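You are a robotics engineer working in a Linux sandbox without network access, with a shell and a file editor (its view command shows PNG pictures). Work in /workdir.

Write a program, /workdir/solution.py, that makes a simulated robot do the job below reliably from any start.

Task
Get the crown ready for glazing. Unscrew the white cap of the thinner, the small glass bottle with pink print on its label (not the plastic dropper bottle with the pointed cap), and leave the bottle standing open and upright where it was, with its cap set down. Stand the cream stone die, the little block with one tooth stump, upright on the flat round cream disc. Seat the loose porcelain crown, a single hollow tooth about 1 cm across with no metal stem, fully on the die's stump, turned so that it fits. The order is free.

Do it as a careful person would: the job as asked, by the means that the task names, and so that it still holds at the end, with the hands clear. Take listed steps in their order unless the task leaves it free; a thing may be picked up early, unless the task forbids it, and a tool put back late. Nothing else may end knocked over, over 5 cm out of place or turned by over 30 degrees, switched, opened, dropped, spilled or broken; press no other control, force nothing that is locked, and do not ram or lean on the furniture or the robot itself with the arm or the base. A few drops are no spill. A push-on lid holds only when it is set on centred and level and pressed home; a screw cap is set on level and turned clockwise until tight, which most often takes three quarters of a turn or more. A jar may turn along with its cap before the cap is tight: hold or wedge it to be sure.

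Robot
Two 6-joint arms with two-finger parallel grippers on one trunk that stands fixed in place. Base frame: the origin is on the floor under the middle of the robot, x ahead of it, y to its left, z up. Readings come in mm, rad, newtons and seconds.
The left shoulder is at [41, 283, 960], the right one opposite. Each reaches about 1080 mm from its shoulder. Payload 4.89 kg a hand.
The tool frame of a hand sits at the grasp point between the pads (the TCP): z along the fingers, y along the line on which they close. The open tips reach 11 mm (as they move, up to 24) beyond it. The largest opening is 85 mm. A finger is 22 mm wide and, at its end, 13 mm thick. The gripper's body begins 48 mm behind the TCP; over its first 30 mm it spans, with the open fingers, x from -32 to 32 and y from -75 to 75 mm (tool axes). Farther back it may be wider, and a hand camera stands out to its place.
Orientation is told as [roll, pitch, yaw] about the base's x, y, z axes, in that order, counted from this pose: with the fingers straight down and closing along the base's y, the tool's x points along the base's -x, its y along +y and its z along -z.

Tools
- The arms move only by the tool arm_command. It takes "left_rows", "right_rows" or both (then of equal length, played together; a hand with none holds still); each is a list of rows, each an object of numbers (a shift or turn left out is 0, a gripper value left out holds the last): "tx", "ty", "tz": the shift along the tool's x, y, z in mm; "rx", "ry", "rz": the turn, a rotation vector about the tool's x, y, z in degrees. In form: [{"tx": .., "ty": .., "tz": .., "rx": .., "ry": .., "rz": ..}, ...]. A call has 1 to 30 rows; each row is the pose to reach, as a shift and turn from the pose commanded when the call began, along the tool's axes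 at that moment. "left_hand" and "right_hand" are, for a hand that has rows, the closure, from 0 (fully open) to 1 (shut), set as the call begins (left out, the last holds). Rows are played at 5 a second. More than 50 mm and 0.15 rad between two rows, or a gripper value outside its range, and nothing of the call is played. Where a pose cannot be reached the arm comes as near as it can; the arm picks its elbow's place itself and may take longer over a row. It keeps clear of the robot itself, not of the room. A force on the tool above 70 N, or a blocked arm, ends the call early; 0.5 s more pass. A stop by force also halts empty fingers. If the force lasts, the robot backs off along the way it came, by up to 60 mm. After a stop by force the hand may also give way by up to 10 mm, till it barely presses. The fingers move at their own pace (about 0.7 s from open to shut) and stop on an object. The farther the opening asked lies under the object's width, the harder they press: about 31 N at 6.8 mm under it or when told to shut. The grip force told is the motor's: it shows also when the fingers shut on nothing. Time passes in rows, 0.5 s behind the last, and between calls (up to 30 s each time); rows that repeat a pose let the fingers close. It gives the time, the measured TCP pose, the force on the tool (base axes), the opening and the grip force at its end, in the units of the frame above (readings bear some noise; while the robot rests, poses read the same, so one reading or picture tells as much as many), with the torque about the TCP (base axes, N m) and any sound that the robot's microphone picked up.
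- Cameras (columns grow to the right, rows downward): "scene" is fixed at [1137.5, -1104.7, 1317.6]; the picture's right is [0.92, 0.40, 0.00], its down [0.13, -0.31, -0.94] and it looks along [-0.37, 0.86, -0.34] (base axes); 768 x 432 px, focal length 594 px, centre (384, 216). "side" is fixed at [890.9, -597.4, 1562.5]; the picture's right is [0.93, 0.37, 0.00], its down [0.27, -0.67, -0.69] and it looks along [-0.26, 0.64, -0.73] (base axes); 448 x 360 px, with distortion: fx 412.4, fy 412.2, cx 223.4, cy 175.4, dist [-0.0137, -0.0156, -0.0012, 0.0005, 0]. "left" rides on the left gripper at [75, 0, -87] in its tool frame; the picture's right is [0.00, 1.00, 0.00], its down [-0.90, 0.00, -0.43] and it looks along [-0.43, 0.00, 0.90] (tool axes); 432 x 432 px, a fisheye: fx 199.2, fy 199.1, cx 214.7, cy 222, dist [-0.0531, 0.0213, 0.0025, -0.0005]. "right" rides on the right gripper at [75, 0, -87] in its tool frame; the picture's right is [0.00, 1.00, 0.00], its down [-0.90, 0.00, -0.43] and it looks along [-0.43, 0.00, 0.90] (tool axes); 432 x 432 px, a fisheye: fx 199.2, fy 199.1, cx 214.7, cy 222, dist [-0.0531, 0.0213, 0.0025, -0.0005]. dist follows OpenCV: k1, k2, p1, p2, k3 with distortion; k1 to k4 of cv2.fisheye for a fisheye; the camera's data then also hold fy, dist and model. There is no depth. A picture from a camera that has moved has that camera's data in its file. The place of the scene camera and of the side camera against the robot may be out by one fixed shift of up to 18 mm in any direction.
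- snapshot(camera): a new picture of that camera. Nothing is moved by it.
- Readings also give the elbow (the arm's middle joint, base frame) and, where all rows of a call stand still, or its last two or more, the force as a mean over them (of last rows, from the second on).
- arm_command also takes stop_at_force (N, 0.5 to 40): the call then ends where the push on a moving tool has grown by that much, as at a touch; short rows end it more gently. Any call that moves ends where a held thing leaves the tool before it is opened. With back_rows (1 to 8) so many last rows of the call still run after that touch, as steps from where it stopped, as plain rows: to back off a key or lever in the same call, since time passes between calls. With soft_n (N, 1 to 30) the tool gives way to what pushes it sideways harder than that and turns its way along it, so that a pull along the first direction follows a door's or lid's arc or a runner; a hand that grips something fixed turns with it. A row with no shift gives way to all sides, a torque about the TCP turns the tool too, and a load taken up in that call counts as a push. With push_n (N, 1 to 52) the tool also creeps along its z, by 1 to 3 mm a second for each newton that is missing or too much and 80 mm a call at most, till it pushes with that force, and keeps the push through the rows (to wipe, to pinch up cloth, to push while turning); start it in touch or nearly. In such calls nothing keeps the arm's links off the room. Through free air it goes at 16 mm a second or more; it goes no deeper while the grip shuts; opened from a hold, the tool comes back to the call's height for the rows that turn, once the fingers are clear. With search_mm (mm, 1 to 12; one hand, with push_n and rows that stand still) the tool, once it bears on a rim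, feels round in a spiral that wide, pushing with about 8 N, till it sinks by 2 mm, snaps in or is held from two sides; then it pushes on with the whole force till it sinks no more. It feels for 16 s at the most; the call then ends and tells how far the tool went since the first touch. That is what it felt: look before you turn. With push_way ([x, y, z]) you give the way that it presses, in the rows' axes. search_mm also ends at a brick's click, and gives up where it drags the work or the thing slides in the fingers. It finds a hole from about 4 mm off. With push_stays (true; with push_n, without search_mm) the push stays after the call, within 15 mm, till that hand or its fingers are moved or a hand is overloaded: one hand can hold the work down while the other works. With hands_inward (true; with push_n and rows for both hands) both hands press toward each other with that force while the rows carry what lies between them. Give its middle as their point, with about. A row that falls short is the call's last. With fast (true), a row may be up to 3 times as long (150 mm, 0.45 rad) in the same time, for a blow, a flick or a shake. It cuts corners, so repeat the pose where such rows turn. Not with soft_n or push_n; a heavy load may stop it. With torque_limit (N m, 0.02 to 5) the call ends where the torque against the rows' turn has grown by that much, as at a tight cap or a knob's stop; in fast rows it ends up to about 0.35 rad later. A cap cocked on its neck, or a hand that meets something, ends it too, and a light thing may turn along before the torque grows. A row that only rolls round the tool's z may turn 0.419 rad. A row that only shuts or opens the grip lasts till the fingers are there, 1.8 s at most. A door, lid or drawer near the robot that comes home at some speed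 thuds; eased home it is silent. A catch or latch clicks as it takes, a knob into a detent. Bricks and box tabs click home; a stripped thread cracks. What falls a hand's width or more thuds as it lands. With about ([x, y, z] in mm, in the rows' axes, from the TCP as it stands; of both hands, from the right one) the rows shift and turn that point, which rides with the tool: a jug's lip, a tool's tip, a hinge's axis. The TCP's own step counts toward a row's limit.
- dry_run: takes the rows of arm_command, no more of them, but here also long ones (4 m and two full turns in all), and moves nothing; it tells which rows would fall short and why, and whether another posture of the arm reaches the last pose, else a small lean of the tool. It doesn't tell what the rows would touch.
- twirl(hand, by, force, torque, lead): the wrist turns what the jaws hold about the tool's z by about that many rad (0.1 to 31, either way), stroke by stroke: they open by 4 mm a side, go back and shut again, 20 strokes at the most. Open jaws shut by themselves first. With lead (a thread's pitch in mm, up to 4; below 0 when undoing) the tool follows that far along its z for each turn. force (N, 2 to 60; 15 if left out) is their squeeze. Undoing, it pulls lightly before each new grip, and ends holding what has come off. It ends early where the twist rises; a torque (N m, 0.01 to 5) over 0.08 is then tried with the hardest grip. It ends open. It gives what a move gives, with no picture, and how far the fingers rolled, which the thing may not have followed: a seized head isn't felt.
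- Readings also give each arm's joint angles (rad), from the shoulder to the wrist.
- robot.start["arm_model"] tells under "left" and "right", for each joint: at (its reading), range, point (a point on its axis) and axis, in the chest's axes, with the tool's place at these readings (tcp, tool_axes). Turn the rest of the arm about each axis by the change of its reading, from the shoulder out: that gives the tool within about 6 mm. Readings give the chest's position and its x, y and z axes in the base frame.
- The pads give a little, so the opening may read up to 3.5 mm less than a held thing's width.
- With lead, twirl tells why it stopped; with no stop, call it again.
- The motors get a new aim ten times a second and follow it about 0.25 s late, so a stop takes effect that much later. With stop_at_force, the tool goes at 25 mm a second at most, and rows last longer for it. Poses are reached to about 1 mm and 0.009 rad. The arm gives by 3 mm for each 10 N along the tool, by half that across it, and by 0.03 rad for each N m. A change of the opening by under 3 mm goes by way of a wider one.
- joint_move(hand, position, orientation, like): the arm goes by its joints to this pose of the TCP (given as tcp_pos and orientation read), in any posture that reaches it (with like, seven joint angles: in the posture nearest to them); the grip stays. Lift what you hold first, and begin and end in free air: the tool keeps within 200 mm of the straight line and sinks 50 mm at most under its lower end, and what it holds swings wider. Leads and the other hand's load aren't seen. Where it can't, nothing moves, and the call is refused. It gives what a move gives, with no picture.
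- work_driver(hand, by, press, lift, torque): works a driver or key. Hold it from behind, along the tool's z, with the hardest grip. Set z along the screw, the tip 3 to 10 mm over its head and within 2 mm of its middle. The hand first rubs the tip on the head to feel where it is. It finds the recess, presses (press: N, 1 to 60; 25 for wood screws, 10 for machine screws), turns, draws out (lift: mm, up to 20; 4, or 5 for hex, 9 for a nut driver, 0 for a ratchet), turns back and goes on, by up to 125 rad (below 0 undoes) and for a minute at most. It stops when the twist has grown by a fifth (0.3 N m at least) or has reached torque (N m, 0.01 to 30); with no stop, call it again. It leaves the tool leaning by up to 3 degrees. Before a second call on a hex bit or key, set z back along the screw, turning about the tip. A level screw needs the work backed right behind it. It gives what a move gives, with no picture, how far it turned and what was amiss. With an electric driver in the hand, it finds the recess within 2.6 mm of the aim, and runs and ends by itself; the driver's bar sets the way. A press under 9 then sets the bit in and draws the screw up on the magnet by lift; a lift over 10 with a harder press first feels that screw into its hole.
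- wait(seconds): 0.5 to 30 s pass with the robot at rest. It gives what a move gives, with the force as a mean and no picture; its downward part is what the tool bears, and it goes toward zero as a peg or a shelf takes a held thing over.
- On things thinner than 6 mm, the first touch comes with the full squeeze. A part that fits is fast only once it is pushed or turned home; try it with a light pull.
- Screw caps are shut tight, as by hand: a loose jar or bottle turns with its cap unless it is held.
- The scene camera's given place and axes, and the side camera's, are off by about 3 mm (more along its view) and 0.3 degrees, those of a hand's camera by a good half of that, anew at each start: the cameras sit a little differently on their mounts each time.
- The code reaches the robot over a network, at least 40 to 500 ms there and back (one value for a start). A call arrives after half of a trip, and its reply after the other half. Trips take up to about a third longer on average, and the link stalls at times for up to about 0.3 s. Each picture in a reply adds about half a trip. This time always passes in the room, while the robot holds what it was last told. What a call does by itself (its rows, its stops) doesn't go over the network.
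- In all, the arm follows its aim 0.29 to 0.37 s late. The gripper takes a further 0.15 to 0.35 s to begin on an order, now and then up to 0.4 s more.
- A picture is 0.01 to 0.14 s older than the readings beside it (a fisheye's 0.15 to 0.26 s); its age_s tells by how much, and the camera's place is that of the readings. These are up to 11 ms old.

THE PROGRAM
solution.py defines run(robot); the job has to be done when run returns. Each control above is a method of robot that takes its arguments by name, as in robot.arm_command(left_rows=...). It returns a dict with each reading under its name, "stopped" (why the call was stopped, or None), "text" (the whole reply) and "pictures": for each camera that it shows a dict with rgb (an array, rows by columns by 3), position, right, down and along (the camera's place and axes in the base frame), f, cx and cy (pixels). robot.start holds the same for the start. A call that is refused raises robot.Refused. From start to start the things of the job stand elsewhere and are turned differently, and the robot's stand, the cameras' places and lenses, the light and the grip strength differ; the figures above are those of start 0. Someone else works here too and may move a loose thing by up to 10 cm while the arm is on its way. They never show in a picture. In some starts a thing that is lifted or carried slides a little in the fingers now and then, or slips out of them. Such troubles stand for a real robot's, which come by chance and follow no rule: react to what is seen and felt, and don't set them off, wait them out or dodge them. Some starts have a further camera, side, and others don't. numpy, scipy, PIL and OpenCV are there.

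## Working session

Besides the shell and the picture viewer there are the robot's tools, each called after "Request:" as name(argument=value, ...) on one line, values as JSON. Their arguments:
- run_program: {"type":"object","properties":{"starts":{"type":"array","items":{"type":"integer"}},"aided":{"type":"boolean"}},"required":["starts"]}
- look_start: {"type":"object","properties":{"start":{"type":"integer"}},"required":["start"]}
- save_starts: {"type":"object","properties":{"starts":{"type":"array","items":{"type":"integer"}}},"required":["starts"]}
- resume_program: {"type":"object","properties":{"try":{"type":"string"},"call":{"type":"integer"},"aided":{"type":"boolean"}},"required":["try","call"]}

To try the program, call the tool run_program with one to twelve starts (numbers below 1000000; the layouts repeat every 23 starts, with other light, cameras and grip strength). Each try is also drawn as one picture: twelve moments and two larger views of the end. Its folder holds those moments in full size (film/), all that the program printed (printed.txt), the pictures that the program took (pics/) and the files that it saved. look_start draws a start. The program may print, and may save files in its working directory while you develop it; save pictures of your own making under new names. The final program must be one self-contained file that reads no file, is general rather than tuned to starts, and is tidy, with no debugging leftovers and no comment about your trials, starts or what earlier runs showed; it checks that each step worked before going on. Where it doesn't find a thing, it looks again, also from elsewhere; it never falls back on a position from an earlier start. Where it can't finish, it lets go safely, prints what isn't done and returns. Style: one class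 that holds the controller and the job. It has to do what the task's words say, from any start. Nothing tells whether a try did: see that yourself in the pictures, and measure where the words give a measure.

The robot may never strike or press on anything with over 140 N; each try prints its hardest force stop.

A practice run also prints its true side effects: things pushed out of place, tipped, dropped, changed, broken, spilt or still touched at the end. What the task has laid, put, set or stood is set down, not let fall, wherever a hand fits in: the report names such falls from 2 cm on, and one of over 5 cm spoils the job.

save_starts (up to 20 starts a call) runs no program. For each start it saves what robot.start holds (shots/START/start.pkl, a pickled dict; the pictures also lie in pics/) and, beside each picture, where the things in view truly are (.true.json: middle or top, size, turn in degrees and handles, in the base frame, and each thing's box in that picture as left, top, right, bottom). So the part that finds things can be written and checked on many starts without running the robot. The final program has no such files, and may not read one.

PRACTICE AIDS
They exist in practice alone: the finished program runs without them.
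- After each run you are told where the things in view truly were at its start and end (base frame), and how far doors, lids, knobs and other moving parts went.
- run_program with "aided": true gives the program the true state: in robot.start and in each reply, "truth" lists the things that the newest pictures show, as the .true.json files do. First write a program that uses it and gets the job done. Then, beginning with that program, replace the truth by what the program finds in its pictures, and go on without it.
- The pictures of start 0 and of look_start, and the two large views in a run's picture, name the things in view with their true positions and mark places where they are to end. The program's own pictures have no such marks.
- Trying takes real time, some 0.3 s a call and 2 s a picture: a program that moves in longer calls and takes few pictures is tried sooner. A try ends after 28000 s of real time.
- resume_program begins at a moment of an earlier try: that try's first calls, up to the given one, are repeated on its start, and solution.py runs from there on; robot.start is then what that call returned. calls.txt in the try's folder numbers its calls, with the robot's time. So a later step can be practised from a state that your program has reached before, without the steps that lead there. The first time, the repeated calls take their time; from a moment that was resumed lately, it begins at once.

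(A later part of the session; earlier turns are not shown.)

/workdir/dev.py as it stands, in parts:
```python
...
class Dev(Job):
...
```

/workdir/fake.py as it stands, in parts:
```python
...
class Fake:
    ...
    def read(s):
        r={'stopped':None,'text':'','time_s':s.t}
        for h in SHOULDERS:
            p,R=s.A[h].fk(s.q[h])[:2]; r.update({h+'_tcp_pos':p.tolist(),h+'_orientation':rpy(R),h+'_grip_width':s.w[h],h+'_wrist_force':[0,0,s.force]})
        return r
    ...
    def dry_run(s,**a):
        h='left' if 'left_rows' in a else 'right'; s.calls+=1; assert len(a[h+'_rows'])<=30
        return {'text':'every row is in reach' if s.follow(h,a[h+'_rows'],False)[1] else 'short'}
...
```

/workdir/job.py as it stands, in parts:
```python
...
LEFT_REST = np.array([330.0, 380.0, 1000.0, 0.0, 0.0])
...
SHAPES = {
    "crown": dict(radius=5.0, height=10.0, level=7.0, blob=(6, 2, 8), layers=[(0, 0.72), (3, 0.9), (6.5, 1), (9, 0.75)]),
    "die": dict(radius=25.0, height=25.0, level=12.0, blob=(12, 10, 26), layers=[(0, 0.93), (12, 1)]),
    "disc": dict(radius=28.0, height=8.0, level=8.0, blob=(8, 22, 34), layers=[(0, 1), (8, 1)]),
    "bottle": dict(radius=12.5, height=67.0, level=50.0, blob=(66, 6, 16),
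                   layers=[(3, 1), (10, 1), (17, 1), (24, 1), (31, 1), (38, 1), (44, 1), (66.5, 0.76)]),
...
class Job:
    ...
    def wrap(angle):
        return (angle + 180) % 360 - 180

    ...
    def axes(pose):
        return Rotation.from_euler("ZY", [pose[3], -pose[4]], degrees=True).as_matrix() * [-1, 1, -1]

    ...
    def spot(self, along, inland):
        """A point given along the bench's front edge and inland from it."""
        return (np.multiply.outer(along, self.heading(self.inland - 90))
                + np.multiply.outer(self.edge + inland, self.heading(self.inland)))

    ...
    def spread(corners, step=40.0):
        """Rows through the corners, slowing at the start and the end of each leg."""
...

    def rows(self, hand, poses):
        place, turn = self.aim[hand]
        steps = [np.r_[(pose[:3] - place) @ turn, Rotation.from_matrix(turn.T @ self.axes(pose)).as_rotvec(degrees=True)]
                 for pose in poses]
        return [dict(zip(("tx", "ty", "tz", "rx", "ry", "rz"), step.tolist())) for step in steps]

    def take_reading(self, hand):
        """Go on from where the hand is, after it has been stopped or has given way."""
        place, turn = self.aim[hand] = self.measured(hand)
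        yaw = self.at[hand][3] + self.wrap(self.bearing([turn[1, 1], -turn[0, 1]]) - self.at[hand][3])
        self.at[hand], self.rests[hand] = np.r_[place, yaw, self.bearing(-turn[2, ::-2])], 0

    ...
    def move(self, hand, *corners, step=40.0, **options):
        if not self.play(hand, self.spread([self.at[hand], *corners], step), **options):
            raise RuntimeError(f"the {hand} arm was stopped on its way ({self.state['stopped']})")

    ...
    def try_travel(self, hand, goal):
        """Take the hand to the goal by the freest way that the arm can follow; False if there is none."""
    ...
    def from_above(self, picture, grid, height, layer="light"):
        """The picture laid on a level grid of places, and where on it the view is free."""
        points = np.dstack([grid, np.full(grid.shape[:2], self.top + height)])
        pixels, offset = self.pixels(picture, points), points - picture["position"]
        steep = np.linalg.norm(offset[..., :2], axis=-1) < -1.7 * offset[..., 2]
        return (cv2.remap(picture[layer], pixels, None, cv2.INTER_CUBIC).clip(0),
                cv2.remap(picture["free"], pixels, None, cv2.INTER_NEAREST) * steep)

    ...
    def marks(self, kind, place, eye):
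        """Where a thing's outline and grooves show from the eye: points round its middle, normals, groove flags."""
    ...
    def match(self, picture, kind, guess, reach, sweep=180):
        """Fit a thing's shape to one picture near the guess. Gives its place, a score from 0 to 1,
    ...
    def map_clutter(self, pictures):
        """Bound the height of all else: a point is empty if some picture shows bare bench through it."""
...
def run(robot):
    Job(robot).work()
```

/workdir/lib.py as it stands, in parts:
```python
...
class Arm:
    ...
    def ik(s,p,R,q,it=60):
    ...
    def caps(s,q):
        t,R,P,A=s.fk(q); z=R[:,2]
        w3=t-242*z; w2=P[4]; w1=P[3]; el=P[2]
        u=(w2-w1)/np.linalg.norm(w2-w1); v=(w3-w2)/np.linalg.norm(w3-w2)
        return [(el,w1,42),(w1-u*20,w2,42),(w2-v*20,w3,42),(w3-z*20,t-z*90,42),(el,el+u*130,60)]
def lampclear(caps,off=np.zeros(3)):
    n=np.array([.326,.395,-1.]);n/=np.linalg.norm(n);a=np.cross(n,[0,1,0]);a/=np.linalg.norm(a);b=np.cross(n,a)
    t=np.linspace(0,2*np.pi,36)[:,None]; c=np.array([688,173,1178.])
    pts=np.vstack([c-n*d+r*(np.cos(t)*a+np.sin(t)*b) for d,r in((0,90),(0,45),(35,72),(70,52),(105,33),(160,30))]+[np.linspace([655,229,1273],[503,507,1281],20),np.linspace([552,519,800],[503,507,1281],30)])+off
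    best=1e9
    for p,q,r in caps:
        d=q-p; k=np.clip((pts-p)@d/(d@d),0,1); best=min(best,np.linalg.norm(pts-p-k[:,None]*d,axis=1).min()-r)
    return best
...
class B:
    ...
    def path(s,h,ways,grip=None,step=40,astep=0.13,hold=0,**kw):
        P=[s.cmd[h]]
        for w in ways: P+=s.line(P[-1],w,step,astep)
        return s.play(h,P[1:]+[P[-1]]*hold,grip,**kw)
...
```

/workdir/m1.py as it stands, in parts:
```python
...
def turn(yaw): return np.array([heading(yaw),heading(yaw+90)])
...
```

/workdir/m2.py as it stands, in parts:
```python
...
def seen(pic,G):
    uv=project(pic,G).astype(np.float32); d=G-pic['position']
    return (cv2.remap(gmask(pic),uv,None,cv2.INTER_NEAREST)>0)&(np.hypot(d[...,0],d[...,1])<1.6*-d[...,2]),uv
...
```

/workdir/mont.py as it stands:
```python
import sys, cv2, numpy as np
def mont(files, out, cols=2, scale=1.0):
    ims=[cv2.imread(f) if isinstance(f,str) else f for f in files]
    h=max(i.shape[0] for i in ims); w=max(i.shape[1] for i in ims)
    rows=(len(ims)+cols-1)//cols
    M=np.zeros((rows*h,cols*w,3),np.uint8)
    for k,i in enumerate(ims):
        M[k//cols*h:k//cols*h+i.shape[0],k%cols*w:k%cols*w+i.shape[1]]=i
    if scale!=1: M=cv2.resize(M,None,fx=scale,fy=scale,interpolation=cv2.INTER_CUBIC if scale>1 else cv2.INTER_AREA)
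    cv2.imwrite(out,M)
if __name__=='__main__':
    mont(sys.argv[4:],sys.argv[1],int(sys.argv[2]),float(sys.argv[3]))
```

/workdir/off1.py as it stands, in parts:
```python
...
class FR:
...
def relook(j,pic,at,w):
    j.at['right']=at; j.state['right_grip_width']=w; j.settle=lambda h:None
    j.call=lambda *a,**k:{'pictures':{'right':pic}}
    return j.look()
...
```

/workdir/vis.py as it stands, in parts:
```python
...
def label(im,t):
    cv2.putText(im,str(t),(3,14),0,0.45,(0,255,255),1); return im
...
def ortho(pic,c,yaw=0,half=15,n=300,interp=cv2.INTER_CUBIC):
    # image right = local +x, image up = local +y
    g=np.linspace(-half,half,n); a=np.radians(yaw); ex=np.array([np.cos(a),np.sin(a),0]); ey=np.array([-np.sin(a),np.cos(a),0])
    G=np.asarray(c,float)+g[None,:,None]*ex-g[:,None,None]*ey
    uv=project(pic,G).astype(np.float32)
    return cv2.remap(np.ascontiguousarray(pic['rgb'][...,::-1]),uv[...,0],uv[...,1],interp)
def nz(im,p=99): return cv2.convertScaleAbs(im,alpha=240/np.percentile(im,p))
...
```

```bash
cd /workdir && cat > show.py <<'EOF'
# show logged pictures: python show.py RUN idx...   (raw, with mask) ; suffix z = zoom on the tagged thing with the fitted model
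import sys,pickle,numpy as np,cv2
from job import *
from off1 import FR,relook,NM
from vis import ortho,nz,label
from mont import mont
NM=dict(NM); NM['open bottle']=NM['bottle']; NM['cap']='lid'
_c={}
def load(run,i):
    if run not in _c: _c[run]=pickle.load(open(f'runs/{run}/log.pkl','rb'))
    l=_c[run][i]; j=Job(FR(0)); j.inland,j.edge,j.top=l['bench']; j.top=760; j.foot=dict(j.foot,**l.get('foot',{})); j.held=l.get('held'); j.mount=l.get('mount',j.mount)
    return j,l,relook(j,l['pic'],l['at'],l['w'])
def tplace(l,k): t=l['truth'][NM[k]]; return np.r_[t['centre'][:2],t['yaw']]
def view(run,i,zoom=False,k=None):
    j,l,p=load(run,i)
    if not zoom: return label(p['rgb'][...,::-1].copy(),f'{run[4:]} #{i} {l["tag"]}')
    k=k or l['tag'].split(' ',1)[1]; g=tplace(l,k); pl,sc,ld=j.match(p,k,g,12); half=SHAPES[k]['radius']*1.3+(6 if 'bottle' not in k else 22); n=300
    im=nz(ortho(p,np.r_[pl[:2],760+j.foot[k]+SHAPES[k]['level']],0,half,n))
    for q in j.marks(k,pl,p['position'])[0]: cv2.circle(im,(int((q[0]/half+1)*n/2),int((1-q[1]/half)*n/2)),1,(0,0,255),-1)
    return label(im,f'{run[9:]}#{i} {sc:.2f} {ld:.2f} {(pl-g).round(1)}')
if __name__=='__main__':
    ims=[];run=None
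    for a in sys.argv[1:]:
        if 'start' in a: run=a
        else: ims.append(view(run,int(a.rstrip('z')),a.endswith('z')))
    mont(ims,'v/a.png',3 if ims[0].shape[0]>400 else 4)
EOF
python show.py 016_start0 3 4 5 8 12 44; cp v/a.png v/b.png; python show.py 016_start0 8z 9z 10z 11z 40z 41z 43z 44z
```

```text
(no output)
```

View /workdir/v/b.png

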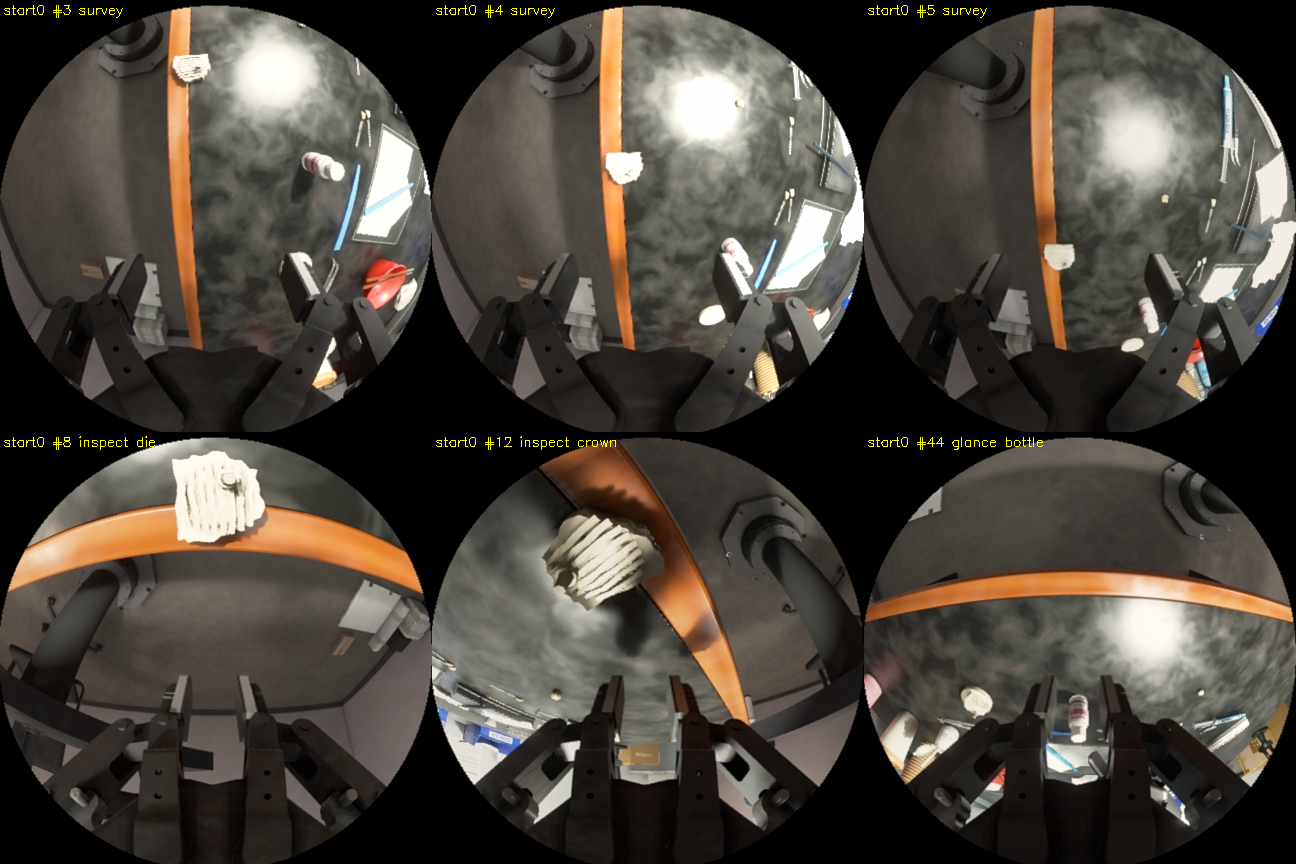

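View /workdir/v/a.png

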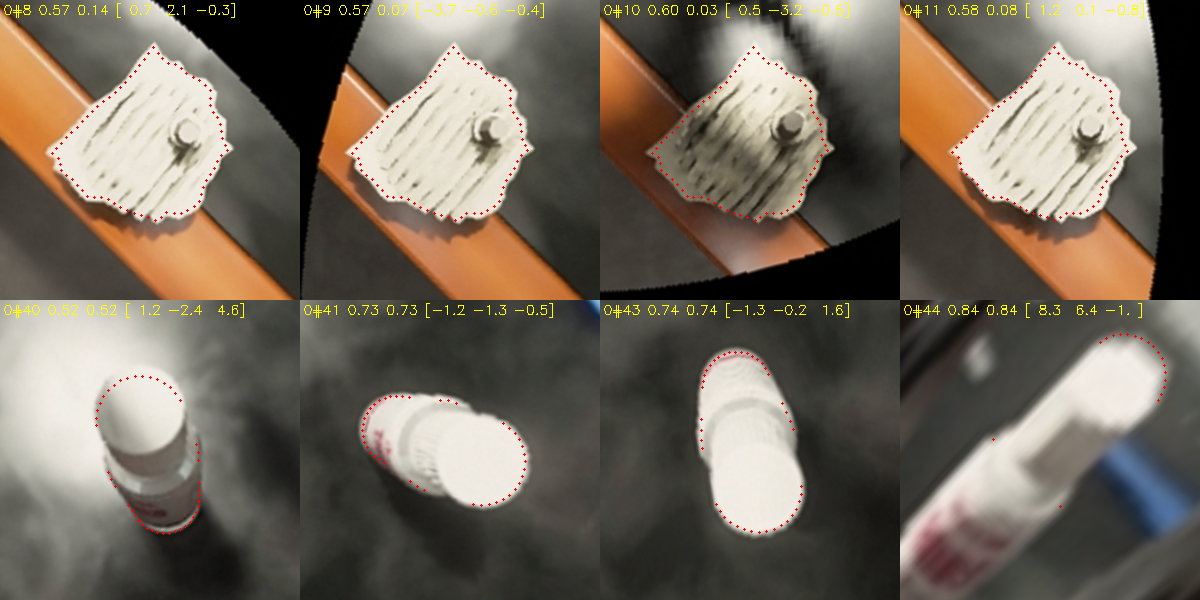

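```bash
cd /workdir && awk '$2>104 && $2<112' runs/016_start1/calls.txt | tr '\n' ';'; echo; awk '$2>130 && $2<140' runs/016_start0/calls.txt | tr '\n' ';'; echo;  awk '$2>240 && $2<275' runs/016_start4/calls.txt | tr '\n' ';'; echo; for n in 4 12 13 19; do echo "## $n"; grep -E "inspect|glance|feel (insert|pick|stand|crown)|crown height|!" runs/016_start$n/dev.txt | cut -c1-120 | head -16; done
```

```text
57 105.0 s arm_command;58 106.1 s wait;59 106.2 s snapshot;60 109.4 s dry_run;61 109.5 s dry_run;62 109.6 s dry_run;63 109.8 s dry_run;64 109.9 s dry_run;65 110.0 s dry_run;66 111.8 s arm_command;
70 130.7 s arm_command;71 132.0 s wait;72 132.3 s snapshot;73 135.2 s dry_run;74 135.6 s dry_run;75 135.8 s dry_run;76 136.2 s dry_run;77 136.4 s dry_run;78 136.8 s dry_run;79 138.6 s arm_command;80 139.9 s arm_command;
119 244.8 s arm_command;120 246.1 s wait;121 246.5 s snapshot;122 247.6 s dry_run;123 251.7 s arm_command;124 253.8 s arm_command;125 255.8 s arm_command;126 257.3 s arm_command;127 258.9 s arm_command;128 265.8 s arm_command;129 268.4 s arm_command;130 272.1 s arm_command;131 273.6 s dry_run;
## 4
88 inspect die [-1.4 -1.2  0.3] mount [-1.1  0.3  0.3 -0.1 -0.3 -0.3]
114 inspect crown [-0.4 -0.9  1.3] mount [-1.2  0.2  0.4 -0.2 -0.1 -0.2]
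128 feel pick False off goal [ 0.7 -0.1  0. ] F [-0.6, 0.3, -0.7]
138 glance die [-0.9 -1.3  0.7]
155   ! ['heard: snap'] stopped in row 26 (right hand): the force on the tool changed by as much as was asked; the comma
155 feel insert True off goal [-0.2  0.3  2.7] F [0.2, 0.8, 0.8]
168 glance disc [ 0.1 -0.4]
175 glance die [-1.  -0.8 -0.1]
187 feel pick False off goal [-0.9 -0.3  0.5] F [1.0, 0.4, 0.5]
199 glance disc [ 0.  -0.2]
207 feel stand_die True off goal [ 0.5 -0.2  4.9] F [0.4, 0.2, 2.0]
221 feel crown_height True off goal [-0.4 -0.2  4.8] F [-0.9, 0.8, 1.0]
224 crown height 27.8
246 inspect bottle [-0.  -0.1] mount [-1.1 -0.3  0.9  0.1 -0.5 -0. ]
306 inspect bottle [ 0.1 -0.1] mount [-1.1 -0.4  1.   0.1 -0.4 -0.1]
366 inspect bottle [-0.2 -0.1] mount [-1.1 -0.4  1.   0.1 -0.6  0. ]
## 12
78 inspect die [0.6 0.1 0.5] mount [ 1.6  0.1  0.3 -0.1  0.4  0.4]
104 inspect crown [-0.1  0.3  1.9] mount [ 1.6  0.1  0.3 -0.2  0.6  0.6]
116 feel pick False off goal [ 0.3 -0.3  0.1] F [-0.4, -0.2, -0.8]
128 glance die None
134 glance die [ 1.  -0.3  0.7]
149   ! ['heard: snap'] stopped in row 26 (right hand): the force on the tool changed by as much as was asked; the comma
149 feel insert True off goal [0.2 0.1 2.8] F [0.9, 0.2, 0.6]
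159 glance disc [ 0.5 -0. ]
168 glance die [ 0.5 -0.4  1.1]
178 feel pick False off goal [-0.4 -0.3  0.3] F [0.3, 0.6, 0.9]
189 glance disc [-0.2  0. ]
197 feel stand_die True off goal [0.2 0.9 4.3] F [0.7, 0.9, 0.3]
210 feel crown_height True off goal [ 0.4 -1.   4.8] F [-0.2, -0.6, 0.9]
213 crown height 27.8
239 inspect bottle [0.1 0.9] mount [ 1.6  0.7 -0.2 -0.4  0.6  0.6]
251 glance bottle [0.2 0.5]
## 13
83 inspect die [ 0.6 -0.8 -0.1] mount [ 1.3 -0.3 -0.1  0.1  0.4  0.4]
124 inspect crown [ 0.2 -0.1  1.4] mount [ 1.2 -0.3 -0.3 -1.   0.7  0.7]
134 feel pick False off goal [-0.8 -0.9  0. ] F [0.0, -0.4, -0.1]
147 glance die [ 0.3 -0.8 -0.1]
160   ! ['heard: snap'] stopped in row 26 (right hand): the force on the tool changed by as much as was asked; the comma
160 feel insert True off goal [0.4 0.4 2.7] F [-0.5, 0.1, 0.5]
170 glance disc [-0.1  0.2]
176 glance die [ 1.1 -0.8 -0.1]
186 feel pick False off goal [ 0.3 -0.1  0.4] F [0.4, 0.3, -0.5]
197 glance disc [-0.2  0. ]
205 feel stand_die True off goal [ 0.3 -0.3  4.2] F [-0.3, 0.1, 0.4]
218 feel crown_height True off goal [0.7 0.5 4.8] F [0.6, 0.3, 0.5]
221 crown height 27.8
251 inspect bottle [ 0.5 -0.4] mount [ 1.2 -0.1 -0.5 -1.1  0.5  0.8]
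264 glance bottle [-1.  -2.1]
382 glance open bottle [-1.7 -2.8]
## 19
94 inspect die [0.7 1.2 0.3] mount [-1.8  0.1  0.6 -0.1 -0.4 -0.5]
124 inspect crown [0.6 0.4 1.5] mount [-1.9 -0.1  0.4 -2.  -0.1 -0.2]
135 feel pick False off goal [ 0.5 -0.9  0. ] F [-0.1, -0.3, -0.3]
146 glance die [-0.1  1.2  0.5]
162   ! ['heard: snap'] stopped in row 26 (right hand): the force on the tool changed by as much as was asked; the comma
162 feel insert True off goal [-0.5 -0.1  2.3] F [0.8, -0.2, 0.3]
174 glance disc [ 0.2 -0.2]
181 glance die [ 0.5  1.6 -0.3]
194 feel pick False off goal [ 0.6  0.6 -1.2] F [-0.7, 1.0, 0.1]
205 glance disc [ 0.3 -0.4]
214 feel stand_die True off goal [-0.1 -0.1  2.9] F [-0.3, -0.6, 0.3]
229 feel crown_height True off goal [ 0.1 -0.5  4.8] F [-0.5, 0.5, 1.0]
232 crown height 27.8
268 inspect bottle [-0.2 -0. ] mount [-2.   0.9 -0.7 -2.5 -0.2 -0.1]
281 glance bottle [-0.3  0. ]
415 glance open bottle [-0.4 -2.4]
```

```bash
cd /workdir && sed -n '/^def run/q;p' dev.py > dev0.py && cat > d4.py <<'EOF'

def run(robot):
    j=Dev(robot); j.top=760; j.inland=45; j.edge=426; j.at['right'][3]=-135; j.take_reading('right')
    print(j.at['right'],j.state['right_joint angles'])
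    goal=np.array([735,71,799.5,45,0.])
    c=[np.r_[goal]]
    poses=j.spread([j.at['right'],*c],20)
    print(len(poses))
    print(robot.dry_run(right_rows=j.rows('right',poses[::-(len(poses)//30+1)][::-1]))['text'][:900])
    print(robot.dry_run(right_rows=j.rows('right',poses[:28]))['text'][:900])
    goal[3]=-45;poses=j.spread([j.at['right'],goal],20)
    print(robot.dry_run(right_rows=j.rows('right',poses[::-(len(poses)//30+1)][::-1]))['text'][:900])
EOF
cat job.py dev0.py d4.py > solution.py
```

```text
(no output)
```

Request:
resume_program(try="016_start1", call=59)

```text
start 1: the program ran to its end; ended at 107 s after 3 calls; force stops 0; side effects: none; picture: runs/017_start1/film.png
truly, at the start (base frame, mm): thinner bottle middle [884.0, -64.0, 792.0], turned -45.0 degrees; stone die middle [579.0, 86.0, 773.0], turned -41.0 degrees; flat firing disc middle [784.0, -159.0, 764.0], turned 37.0 degrees; lamp head middle [730.0, 151.0, 1257.0], turned to -0.0 degrees (shut 0.0, open 35.0); lower lamp arm middle [601.0, 513.0, 1046.0], turned to -0.0 degrees (shut 0.0, open 25.0); glaze syringe middle [709.0, 233.0, 767.0], turned 137.0 degrees; ceramic-tipped tweezers leaf middle [723.0, 246.0, 767.0], turned to 4.5 degrees (shut 0.0, open 4.0); ceramic-tipped tweezers middle [729.0, 245.0, 761.0], turned -45.0 degrees; syringe plunger middle [766.0, 179.0, 767.0], slid to -0.0 (shut 0.0, open 45.0); porcelain crown middle [735.0, 71.0, 765.0], turned -45.0 degrees; shade guide middle [742.0, 332.0, 766.0], turned 5.0 degrees; shade tab middle [819.0, 116.0, 762.0], turned 46.0 degrees
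truly, at the end (base frame, mm): thinner bottle middle [884.0, -64.0, 792.0], turned -45.0 degrees; stone die middle [579.0, 86.0, 773.0], turned -41.0 degrees; flat firing disc middle [784.0, -159.0, 764.0], turned 37.0 degrees; porcelain crown middle [735.0, 71.0, 765.0], turned -45.0 degrees; shade tab middle [819.0, 116.0, 762.0], turned 46.0 degrees; syringe plunger middle [766.0, 179.0, 767.0], slid to -0.0 (shut 0.0, open 45.0); lid middle [884.0, -64.0, 820.0], turned -45.0 degrees; glaze syringe middle [709.0, 233.0, 767.0], turned 137.0 degrees; shade tab middle [901.0, 38.0, 762.0], turned 33.0 degrees; shade tab middle [911.0, 55.0, 762.0], turned 55.0 degrees; ceramic-tipped tweezers leaf middle [723.0, 246.0, 767.0], turned to 4.5 degrees (shut 0.0, open 4.0); ceramic-tipped tweezers middle [729.0, 245.0, 761.0], turned -45.0 degrees; thin glaze brush middle [827.0, 212.0, 762.0], turned -47.0 degrees; stain brush middle [923.0, 185.0, 783.0], turned 31.0 degrees; lower lamp arm middle [601.0, 513.0, 1046.0], turned to -0.0 degrees (shut 0.0, open 25.0); palette lid middle [904.0, 222.0, 773.0], turned -48.0 degrees
truly, parts that move: lamp head turns from 0 (shut) to 35 (open) degrees: -0 at the start, -0 to -0 on the way, -0 at the end; lower lamp arm turns from 0 (shut) to 25 (open) degrees: -0 at the start, -0 to -0 on the way, -0 at the end; ceramic-tipped tweezers leaf turns from 0 (shut) to 4 (open) degrees: 4.5 at the start, 4.5 to 4.5 on the way, 4.5 at the end; syringe plunger slides from 0 (shut) to 45 (open) mm: -0 at the start, -0 to -0 on the way, -0 at the end; lamp swivel turns from 0 (shut) to 100 (open) degrees: -0 at the start, -0 to -0 on the way, -0 at the end; locking tweezers leaf turns from 0 (shut) to 4 (open) degrees: 4.5 at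 the start, 4.5 to 4.5 on the way, 4.5 at the end
[ 671.4    5.8  803.1 -134.8   32. ] [0.482, 1.159, 0.0, 0.595, 1.218, 1.737, 2.885]
31
every row is in reach
every row is in reach
every row is in reach
```

```bash
cd /workdir && python - <<'EOF'
s=open('job.py').read()
a=s.index("    def rows(self"); b=s.index("    def take_reading")
s=s[:a]+'''    def rows(self, hand, poses):
        (place, turn), last, rows = self.aim[hand], np.zeros(3), []
        for pose in poses:
            short = Rotation.from_matrix(turn.T @ self.axes(pose)).as_rotvec(degrees=True)
            long = short * (1 - 360 / max(np.linalg.norm(short), 1))
            last = long if np.linalg.norm(long - last) < np.linalg.norm(short - last) - 90 else short
            rows.append(dict(zip(("tx", "ty", "tz", "rx", "ry", "rz"), np.r_[(pose[:3] - place) @ turn, last].tolist())))
        return rows

'''+s[b:]
open('job.py','w').write(s)
EOF
cat > d4.py <<'EOF'

def run(robot):
    j=Dev(robot); j.top=760; j.inland=45; j.edge=426; j.at['right'][3]=45; j.take_reading('right'); j.take_reading('left')
    print(j.at)
    place=np.array([813,7,0.])
    for side in (-70,-90):
        hold=j.pose(place,18,side,50,beyond=16); before=j.pose(place,18,side,50,beyond=86)
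        along,depth=j.along(before),j.depth(before)
        w=[LEFT_REST,np.r_[j.spot(along-420,50),880,side+60,30],np.r_[j.spot(along-180,depth-35),855,side+25,50],before,hold]
        P=j.spread(w); print(len(P),w); print(robot.dry_run(left_rows=j.rows('left',P[::2]))['text'][:700])
    goal=j.at['right'].copy(); goal[3]=-140
    print(robot.dry_run(right_rows=j.rows('right',j.spread([j.at['right'],goal],20)[::2]))['text'][:300])
    j.move('right',goal); goal[3]=150
    print(robot.dry_run(right_rows=j.rows('right',j.spread([j.at['right'],goal],20)[::2]))['text'][:300])
    j.move('right',goal); print(j.state['right_orientation'],j.state['time_s'])
EOF
cat job.py dev0.py d4.py > solution.py
```

```text
(no output)
```

Request:
resume_program(try="016_start4", call=123)

```text
start 4: the program ran to its end; ended at 267 s after 8 calls; force stops 0; side effects: none; picture: runs/018_start4/film.png
truly, at the start (base frame, mm): thinner bottle middle [813.0, 7.0, 792.0], turned -45.0 degrees; stone die middle [777.0, 46.0, 773.0], turned -148.0 degrees; flat firing disc middle [859.0, -234.0, 764.0], turned 112.0 degrees; lamp head middle [660.0, 222.0, 1257.0], turned to -0.0 degrees (shut 0.0, open 35.0); glaze syringe middle [638.0, 304.0, 767.0], turned 137.0 degrees; syringe cap middle [601.0, 339.0, 767.0], turned 137.0 degrees; porcelain crown middle [665.0, 142.0, 765.0], turned -45.0 degrees; ceramic-tipped tweezers leaf middle [652.0, 317.0, 767.0], turned to 4.5 degrees (shut 0.0, open 4.0); syringe plunger middle [695.0, 250.0, 767.0], slid to -0.0 (shut 0.0, open 45.0); ceramic-tipped tweezers middle [658.0, 316.0, 761.0], turned -45.0 degrees; lower lamp arm middle [530.0, 584.0, 1046.0], turned to -0.0 degrees (shut 0.0, open 25.0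); shade tab middle [748.0, 187.0, 762.0], turned 46.0 degrees; shade guide middle [671.0, 403.0, 766.0], turned 6.0 degrees; thin glaze brush middle [756.0, 283.0, 762.0], turned -47.0 degrees; lid middle [813.0, 7.0, 820.0], turned -45.0 degrees; mixing paper middle [802.0, 333.0, 780.0]
truly, at the end (base frame, mm): thinner bottle middle [813.0, 7.0, 792.0], turned -45.0 degrees; stone die middle [861.0, -234.0, 781.0], turned -152.0 degrees; flat firing disc middle [859.0, -234.0, 764.0], turned 112.0 degrees; lid middle [813.0, 7.0, 820.0], turned -45.0 degrees; porcelain crown middle [870.0, -233.0, 791.0], turned -152.0 degrees; blue spatula middle [918.0, 21.0, 762.0], turned 132.0 degrees; shade tab middle [830.0, 109.0, 762.0], turned 33.0 degrees; shade tab middle [840.0, 126.0, 762.0], turned 55.0 degrees; lower lamp arm middle [530.0, 584.0, 1046.0], turned to -0.0 degrees (shut 0.0, open 25.0); shade tab middle [748.0, 187.0, 762.0], turned 46.0 degrees; paper tissue middle [945.0, 109.0, 768.0]; blue spatula middle [964.0, 109.0, 771.0], turned 71.0 degrees; locking tweezers leaf middle [1041.0, -96.0, 768.0], turned to 4.5 degrees (shut 0.0, open 4.0); paper tissue middle [974.0, 115.0, 769.0]; locking tweezers middle [1037.0, -97.0, 761.0], turned 134.0 degrees; glass slab middle [969.0, 123.0, 763.0], turned -52.0 degrees
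truly, parts that move: lamp head turns from 0 (shut) to 35 (open) degrees: -0 at the start, -0 to -0 on the way, -0 at the end; ceramic-tipped tweezers leaf turns from 0 (shut) to 4 (open) degrees: 4.5 at the start, 4.5 to 4.5 on the way, 4.5 at the end; syringe plunger slides from 0 (shut) to 45 (open) mm: -0 at the start, -0 to -0 on the way, -0 at the end; lower lamp arm turns from 0 (shut) to 25 (open) degrees: -0 at the start, -0 to -0 on the way, -0 at the end; lamp swivel turns from 0 (shut) to 100 (open) degrees: -0 at the start, -0 to -0 on the way, -0 at the end; powder jar lid turns from 0 (shut) to 170 (open) degrees: 128 at the start, 128 to 128 on the way, 128 at the end; locking tweezers leaf turns from 0 (shut) to 4 (open) degrees: 4.5 at the start, 4.5 to 4.5 on the way, 4.5 at the end
{'left': array([330.2, 379.2, 999.7,   0.1,   0. ]), 'right': array([720.9, -84.2, 890.1,  44.9,   8.2])}
24 [array([ 330.,  380., 1000.,    0.,    0.]), array([400.4, 272.8, 880. , -10. ,  30. ]), array([638.4, 171.4, 855. , -45. ,  50. ]), array([790.5,  68.9, 833.3, -70. ,  50. ]), array([808.8,  18.5, 788.3, -70. ,  50. ])]
left hand would fall short: row 4 (row 4: the arm would meet the robot's body; short by 26.0 mm and 0.07 rad; another posture of the arm reaches the last pose)
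26 [array([ 330.,  380., 1000.,    0.,    0.]), array([409.7, 263.5, 880. , -30. ,  30. ]), array([661. , 175.4, 855. , -65. ,  50. ]), array([813. ,  72.9, 833.3, -90. ,  50. ]), array([813. ,  19.3, 788.3, -90. ,  50. ])]
every row is in reach
every row is in reach
every row is in reach
[0.005, -0.145, 2.618] 267.1
```

```bash
cd /workdir && ls runs/016_start13/pics | head -5; ls runs/016_start13/film; grep -E "  m |==" runs/016_start13/dev.txt | cut -c1-70 | awk '{printf "%s | ", $0}'
```

```text
000_left.json
000_left.png
000_right.json
000_right.png
000_scene.json
00_0s.png
01_19s.png
02_43s.png
03_63s.png
04_96s.png
05_117s.png
06_147s.png
07_178s.png
08_226s.png
09_267s.png
10_340s.png
11_382s.png
0 == prepare | 48 == seat_crown | 63   m die #8 [-105.   26.] [-0.7 -0.7 -0.3] 0.75 0.33 | 73   m die #9 [15. 26.] [ 1.2 -2.2 -0.2] 0.79 0.31 | 83   m die #10 [135.  26.] [1.3 0.4 0. ] 0.84 0.29 | 88   m crown #11 [120.  10.] [1.4 0.6 1.4] 0.38 0.02 | 97   m crown #12 [-15.  32.] [ 0.4 -1.6  2. ] 0.75 0.17 | 106   m crown #13 [-120.   32.] [-1.1  0.2  1.7] 0.74 0.09 | 115   m crown #14 [-75.  32.] [-0.9 -1.   4.9] 0.74 0.05 | 124   m crown #15 [45. 32.] [ 1.3 -0.6  0.6] 0.79 0.08 | 147   m die #16 [-45.   0.] [-0.5 -1.9 -0.1] 0.9 0.29 | 164 == stand_die | 170   m disc #17 [-75.  28.] [-1.3 -0.5] 0.98 0.98 | 176   m die #18 [-105.   26.] [-0.3 -0.8 -0.1] 0.78 0.34 | 197   m disc #19 [-90.   0.] [-1.5 -0.2] 0.98 0.98 | 221 == open_thinner | 227   m bottle #20 [-135.   20.] [-0.4  0.4] 0.63 0.63 | 234   m bottle #21 [-15.  20.] [ 0.3 -1.6] 0.7 0.7 | 241   m bottle #22 [105.  20.] [ 1.5 -1.9] 0.4 0.4 | 251   m bottle #23 [-75.  20.] [-0.8 -1. ] 0.78 0.78 | 264   m bottle #24 [45.  8.] [-0.6 -3.4] 0.7 0.7 | 382   m open bottle #25 [45.  8.] [-1.2 -4.1] 0.62 0.62 | 
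```

View /workdir/runs/016_start13/film.png

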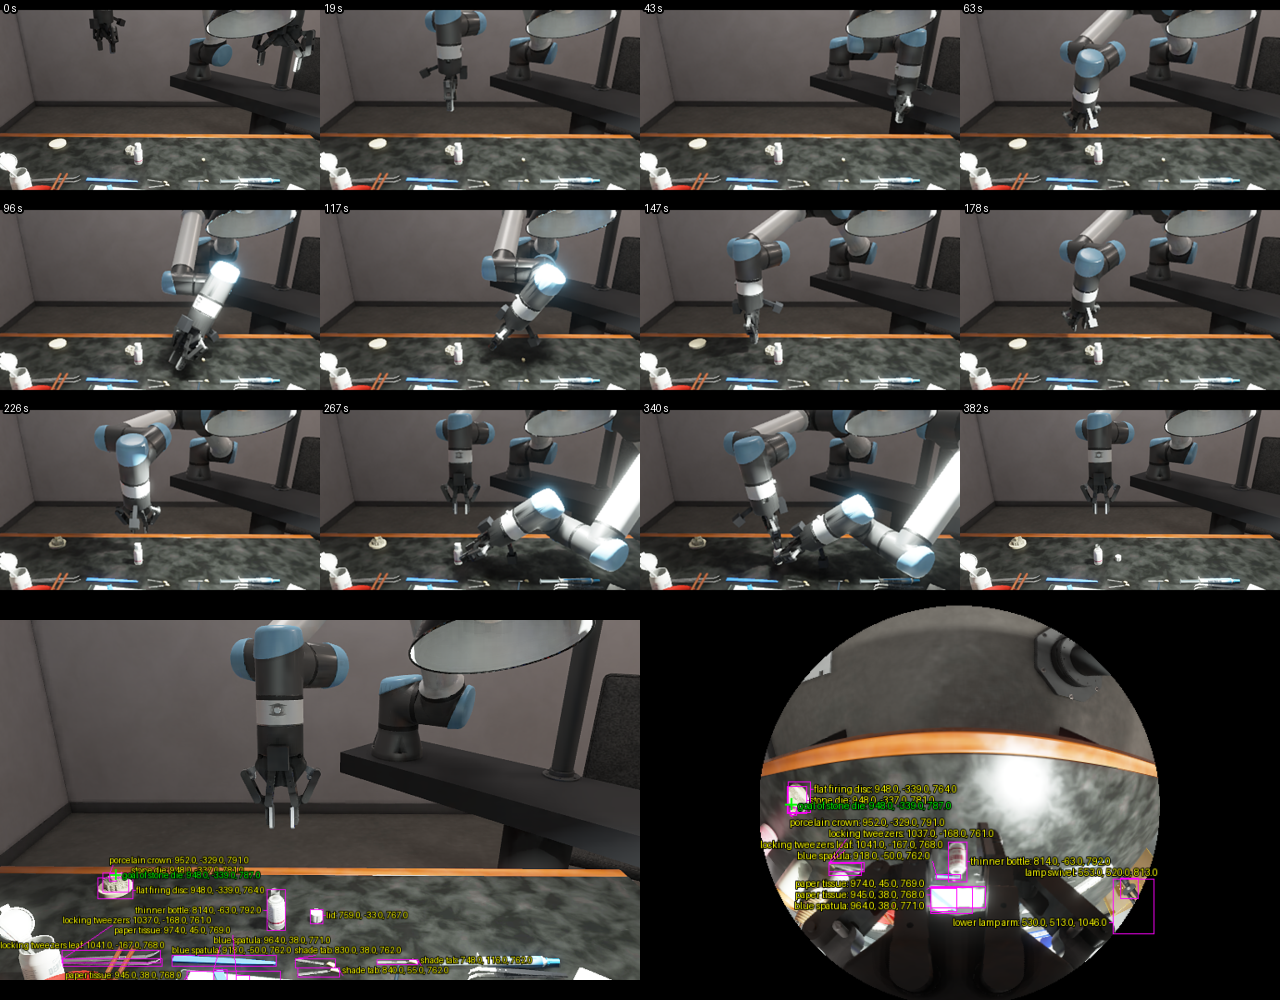

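```bash
cd /workdir && awk '$2>40 && $2<64' runs/016_start13/calls.txt | tr '\n' ';'; cat > r1.py <<'EOF'
from show import *
from lib import *
import glob
np.set_printoptions(precision=1,suppress=True,linewidth=170)
run='016_start13'
ims=[cv2.imread(f) for f in sorted(glob.glob(f'runs/{run}/film/*'))[:4]]
mont([i[:200,380:] for i in ims],'v/a.png',2,1.5)
pics=[load(run,i)[2] for i in range(8)]; j,l,p=load(run,7); l8=load(run,8)[1]
for k in('die','disc','bottle','crown'): j.things[k]=tplace(l8,k) if NM[k] in l8['truth'] else None
j.map_clutter(pics)
here=j.along(l['at']); print(l['at'],here,l8['at'])
grid = j.spot(*np.meshgrid(here + np.arange(-40, 341, 4.0), [-13.0]))
wood = np.max([j.from_above(dict(picture, wood=j.wood(picture["rgb"])), grid, 0, "wood")[0][0] > 127 for picture in pics[-3:]], axis=0)
place = grid[0, 10 + np.convolve(wood, np.ones(21), "valid").argmax()]
j.at['right']=np.r_[place,760+24+63,l['at'][3],0]; j.state['right_grip_width']=28
st=pickle.load(open('shots/13/start.pkl','rb')); A=Arm(st,'right'); q=np.array(st['right_joint angles'])[Arm.J]
class R:
    def dry_run(s,**k): return {'text':'every row is in reach'}
j.robot=R()
def mv(h,*c):
    global q
    print(j.at['right'],c)
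    for P in j.spread([j.at['right'],*c]):
        q,e=A.ik(P[:3],j.axes(P),q); print(P,round(j.depth(P[:3]-242*j.axes(P)[:,2])),[round(lampclear([c])) for c in A.caps(q)])
j.move=mv; j.try_travel('right',l8['at'])
EOF
python r1.py
```

```text
29 40.7 s wait;30 40.9 s snapshot;31 43.0 s arm_command;32 47.1 s arm_command;33 48.3 s arm_command;34 57.2 s dry_run;35 61.1 s arm_command;36 62.2 s wait;37 63.4 s wait;38 63.5 s snapshot;[405.5 165.1 910.  -45.    0. ] 170.00000000000009 [ 768.9 -215.6  817.7 -105.    26. ]
[397.7 112.1 847.  -45.    0. ] (array([ 768.9, -215.6,  817.7, -105. ,   26. ]),)
[415.3  96.6 845.6 -47.8   1.2] -11 [233, 233, 168, 164, 499]
[433.7  80.3 844.2 -50.8   2.5] -9 [234, 233, 158, 153, 498]
[453.7  62.7 842.6 -54.    3.9] -6 [235, 232, 148, 143, 496]
[475.8  43.2 840.8 -57.6   5.5] -2 [237, 228, 136, 131, 492]
[500.1  21.7 838.9 -61.5   7.2] 4 [239, 221, 126, 120, 485]
[526.5  -1.6 836.9 -65.8   9. ] 11 [241, 210, 116, 108, 474]
[554.5 -26.3 834.6 -70.3  11. ] 20 [244, 199, 108, 100, 460]
[583.3 -51.8 832.4 -75.   13. ] 30 [248, 188, 105, 94, 445]
[612.2 -77.2 830.1 -79.7  15. ] 40 [252, 179, 105, 93, 430]
[ 640.1 -101.9  827.9  -84.2   17. ] 52 [259, 173, 111, 97, 415]
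[ 666.5 -125.2  825.8  -88.5   18.8] 63 [266, 171, 122, 107, 401]
[ 690.9 -146.7  823.9  -92.4   20.5] 74 [275, 171, 137, 121, 389]
[ 712.9 -166.2  822.1  -96.    22.1] 84 [285, 175, 153, 137, 378]
[ 732.9 -183.9  820.6  -99.2   23.5] 93 [295, 181, 170, 155, 370]
[ 751.3 -200.1  819.1 -102.2   24.8] 101 [306, 189, 184, 174, 363]
[ 768.9 -215.6  817.7 -105.    26. ] 110 [319, 199, 198, 193, 358]
```

View /workdir/v/a.png

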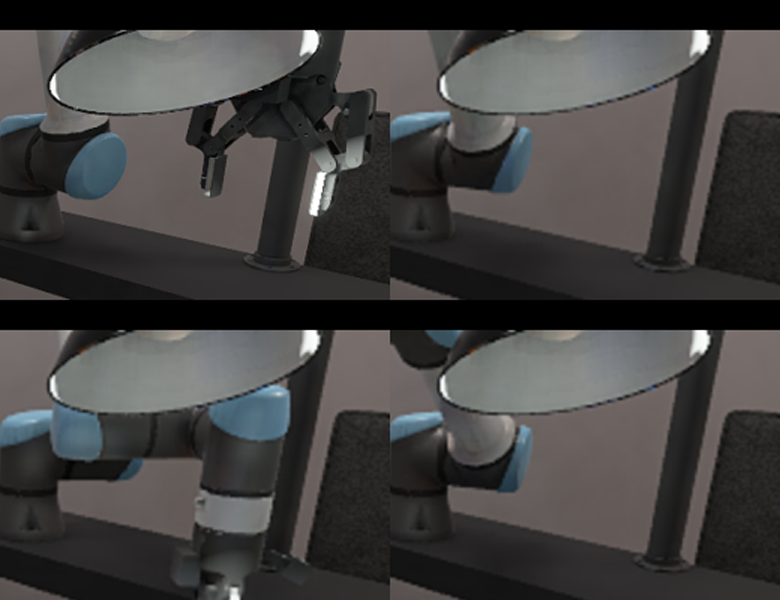

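```bash
cd /workdir && python - <<'EOF'
import cv2,glob,numpy as np
from mont import mont
F=sorted(glob.glob('runs/016_start13/film/*')); ims=[cv2.imread(f) for f in F]
T=ims[1][22:75,500:600]
for f,i in zip(F,ims):
    r=cv2.matchTemplate(i[10:90,480:620],T,cv2.TM_CCOEFF_NORMED); _,m,_,p=cv2.minMaxLoc(r); print(f[-12:],p,round(m,2),end=' | ')
mont([i[15:110,380:640] for i in ims],'v/a.png',3,1.5)
EOF
```

```text
lm/00_0s.png (20, 12) 0.84 | m/01_19s.png (20, 12) 1.0 | m/02_43s.png (20, 12) 0.93 | m/03_63s.png (20, 12) 1.0 | m/04_96s.png (20, 12) 0.98 | /05_117s.png (20, 12) 0.96 | /06_147s.png (19, 10) 0.94 | /07_178s.png (19, 10) 0.94 | /08_226s.png (19, 10) 0.94 | /09_267s.png (19, 10) 0.89 | /10_340s.png (19, 10) 0.89 | /11_382s.png (19, 10) 0.92 | 
```

View /workdir/v/a.png

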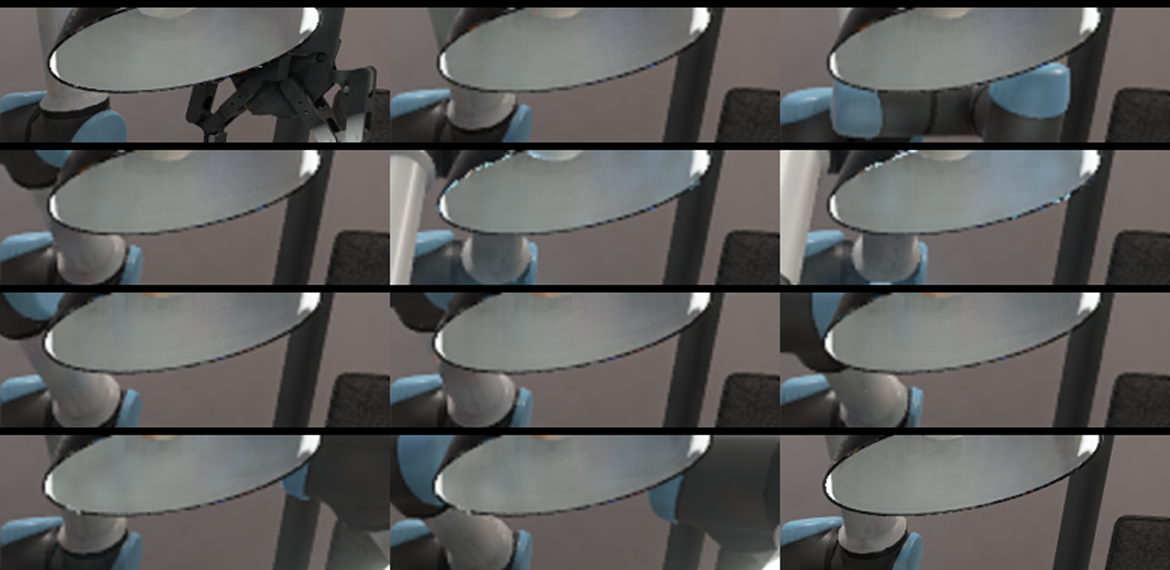

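```bash
cd /workdir && cat > st1.py <<'EOF'
from show import *
import show,glob,os
def views(kind,runs=None,per=6):
    for run in runs or sorted(os.path.basename(os.path.dirname(f)) for f in glob.glob('runs/*/dev.txt')):
        L=pickle.load(open(f'runs/{run}/log.pkl','rb')); show._c.clear(); show._c[run]=L; seen=set()
        for i,l in enumerate(L):
            if l['tag'] in('inspect '+kind,'glance '+kind) and NM[kind] in l['truth']:
                g=tplace(l,kind); key=(round(l['at'][3]),round(l['at'][4]),l['held'])
                if key in seen or len(seen)>=per or (np.linalg.norm(l['pic']['position'][:2]-g[:2])>70 and kind in('die','crown')): continue
                seen.add(key); yield (run,i,g,*load(run,i))
if __name__=='__main__':
    kind=sys.argv[1]; last=None; S=[]
    for run,i,g,j,l,p in views(kind):
        pl,sc,ld=j.match(p,kind,g+[2,-1,17],14)[:3]; e=j.wrap(pl[2]-g[2]); S.append((sc,ld,e))
        if run!=last: print('\n'+run[4:],end=': '); last=run
        print(f'#{i} {sc:.2f} {ld:.2f} {e:.0f}' if kind in('die','crown') else f'#{i} {sc:.2f} {(pl-g)[:2].round()}',end=' | ')
    print('\nmedian',np.median(S,0))
EOF
python st1.py crown; python show.py 016_start13 11z 12z 14z 15z 016_start1 11z 12z 016_start22 13z 016_start2 27z 016_start19 11z 12z 13z 016_start4 12z
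```

```text
start1: #11 0.36 0.02 2 | #12 0.90 0.13 1 | #13 0.80 0.19 2 | #14 0.79 0.12 2 | 
start12: #11 0.66 0.17 2 | #12 0.90 0.17 1 | #13 0.88 0.14 3 | 
start13: #11 0.38 0.02 -104 | #12 0.75 0.17 2 | #13 0.74 0.10 2 | #14 0.70 0.02 5 | #15 0.82 0.13 1 | 
start19: #11 0.79 0.09 -1 | #12 0.73 0.17 2 | #13 0.82 0.12 3 | 
start2: #25 0.74 0.11 2 | #26 0.76 0.12 2 | #27 0.81 0.10 0 | #44 0.77 0.16 2 | #76 0.83 0.25 3 | #77 0.74 0.10 1 | 
start22: #11 0.76 0.17 1 | #12 0.80 0.15 2 | #13 0.78 0.10 3 | 
start4: #11 0.87 0.15 1 | #12 0.80 0.19 2 | #13 0.86 0.12 1 | Traceback (most recent call last):
  File "/workdir/st1.py", line 13, in <module>
    for run,i,g,j,l,p in views(kind):
                         ~~~~~^^^^^^
  File "/workdir/st1.py", line 5, in views
    L=pickle.load(open(f'runs/{run}/log.pkl','rb')); show._c.clear(); show._c[run]=L; seen=set()
                  ~~~~^^^^^^^^^^^^^^^^^^^^^^^^^^^^
FileNotFoundError: [Errno 2] No such file or directory: 'runs/017_start1/log.pkl'
```

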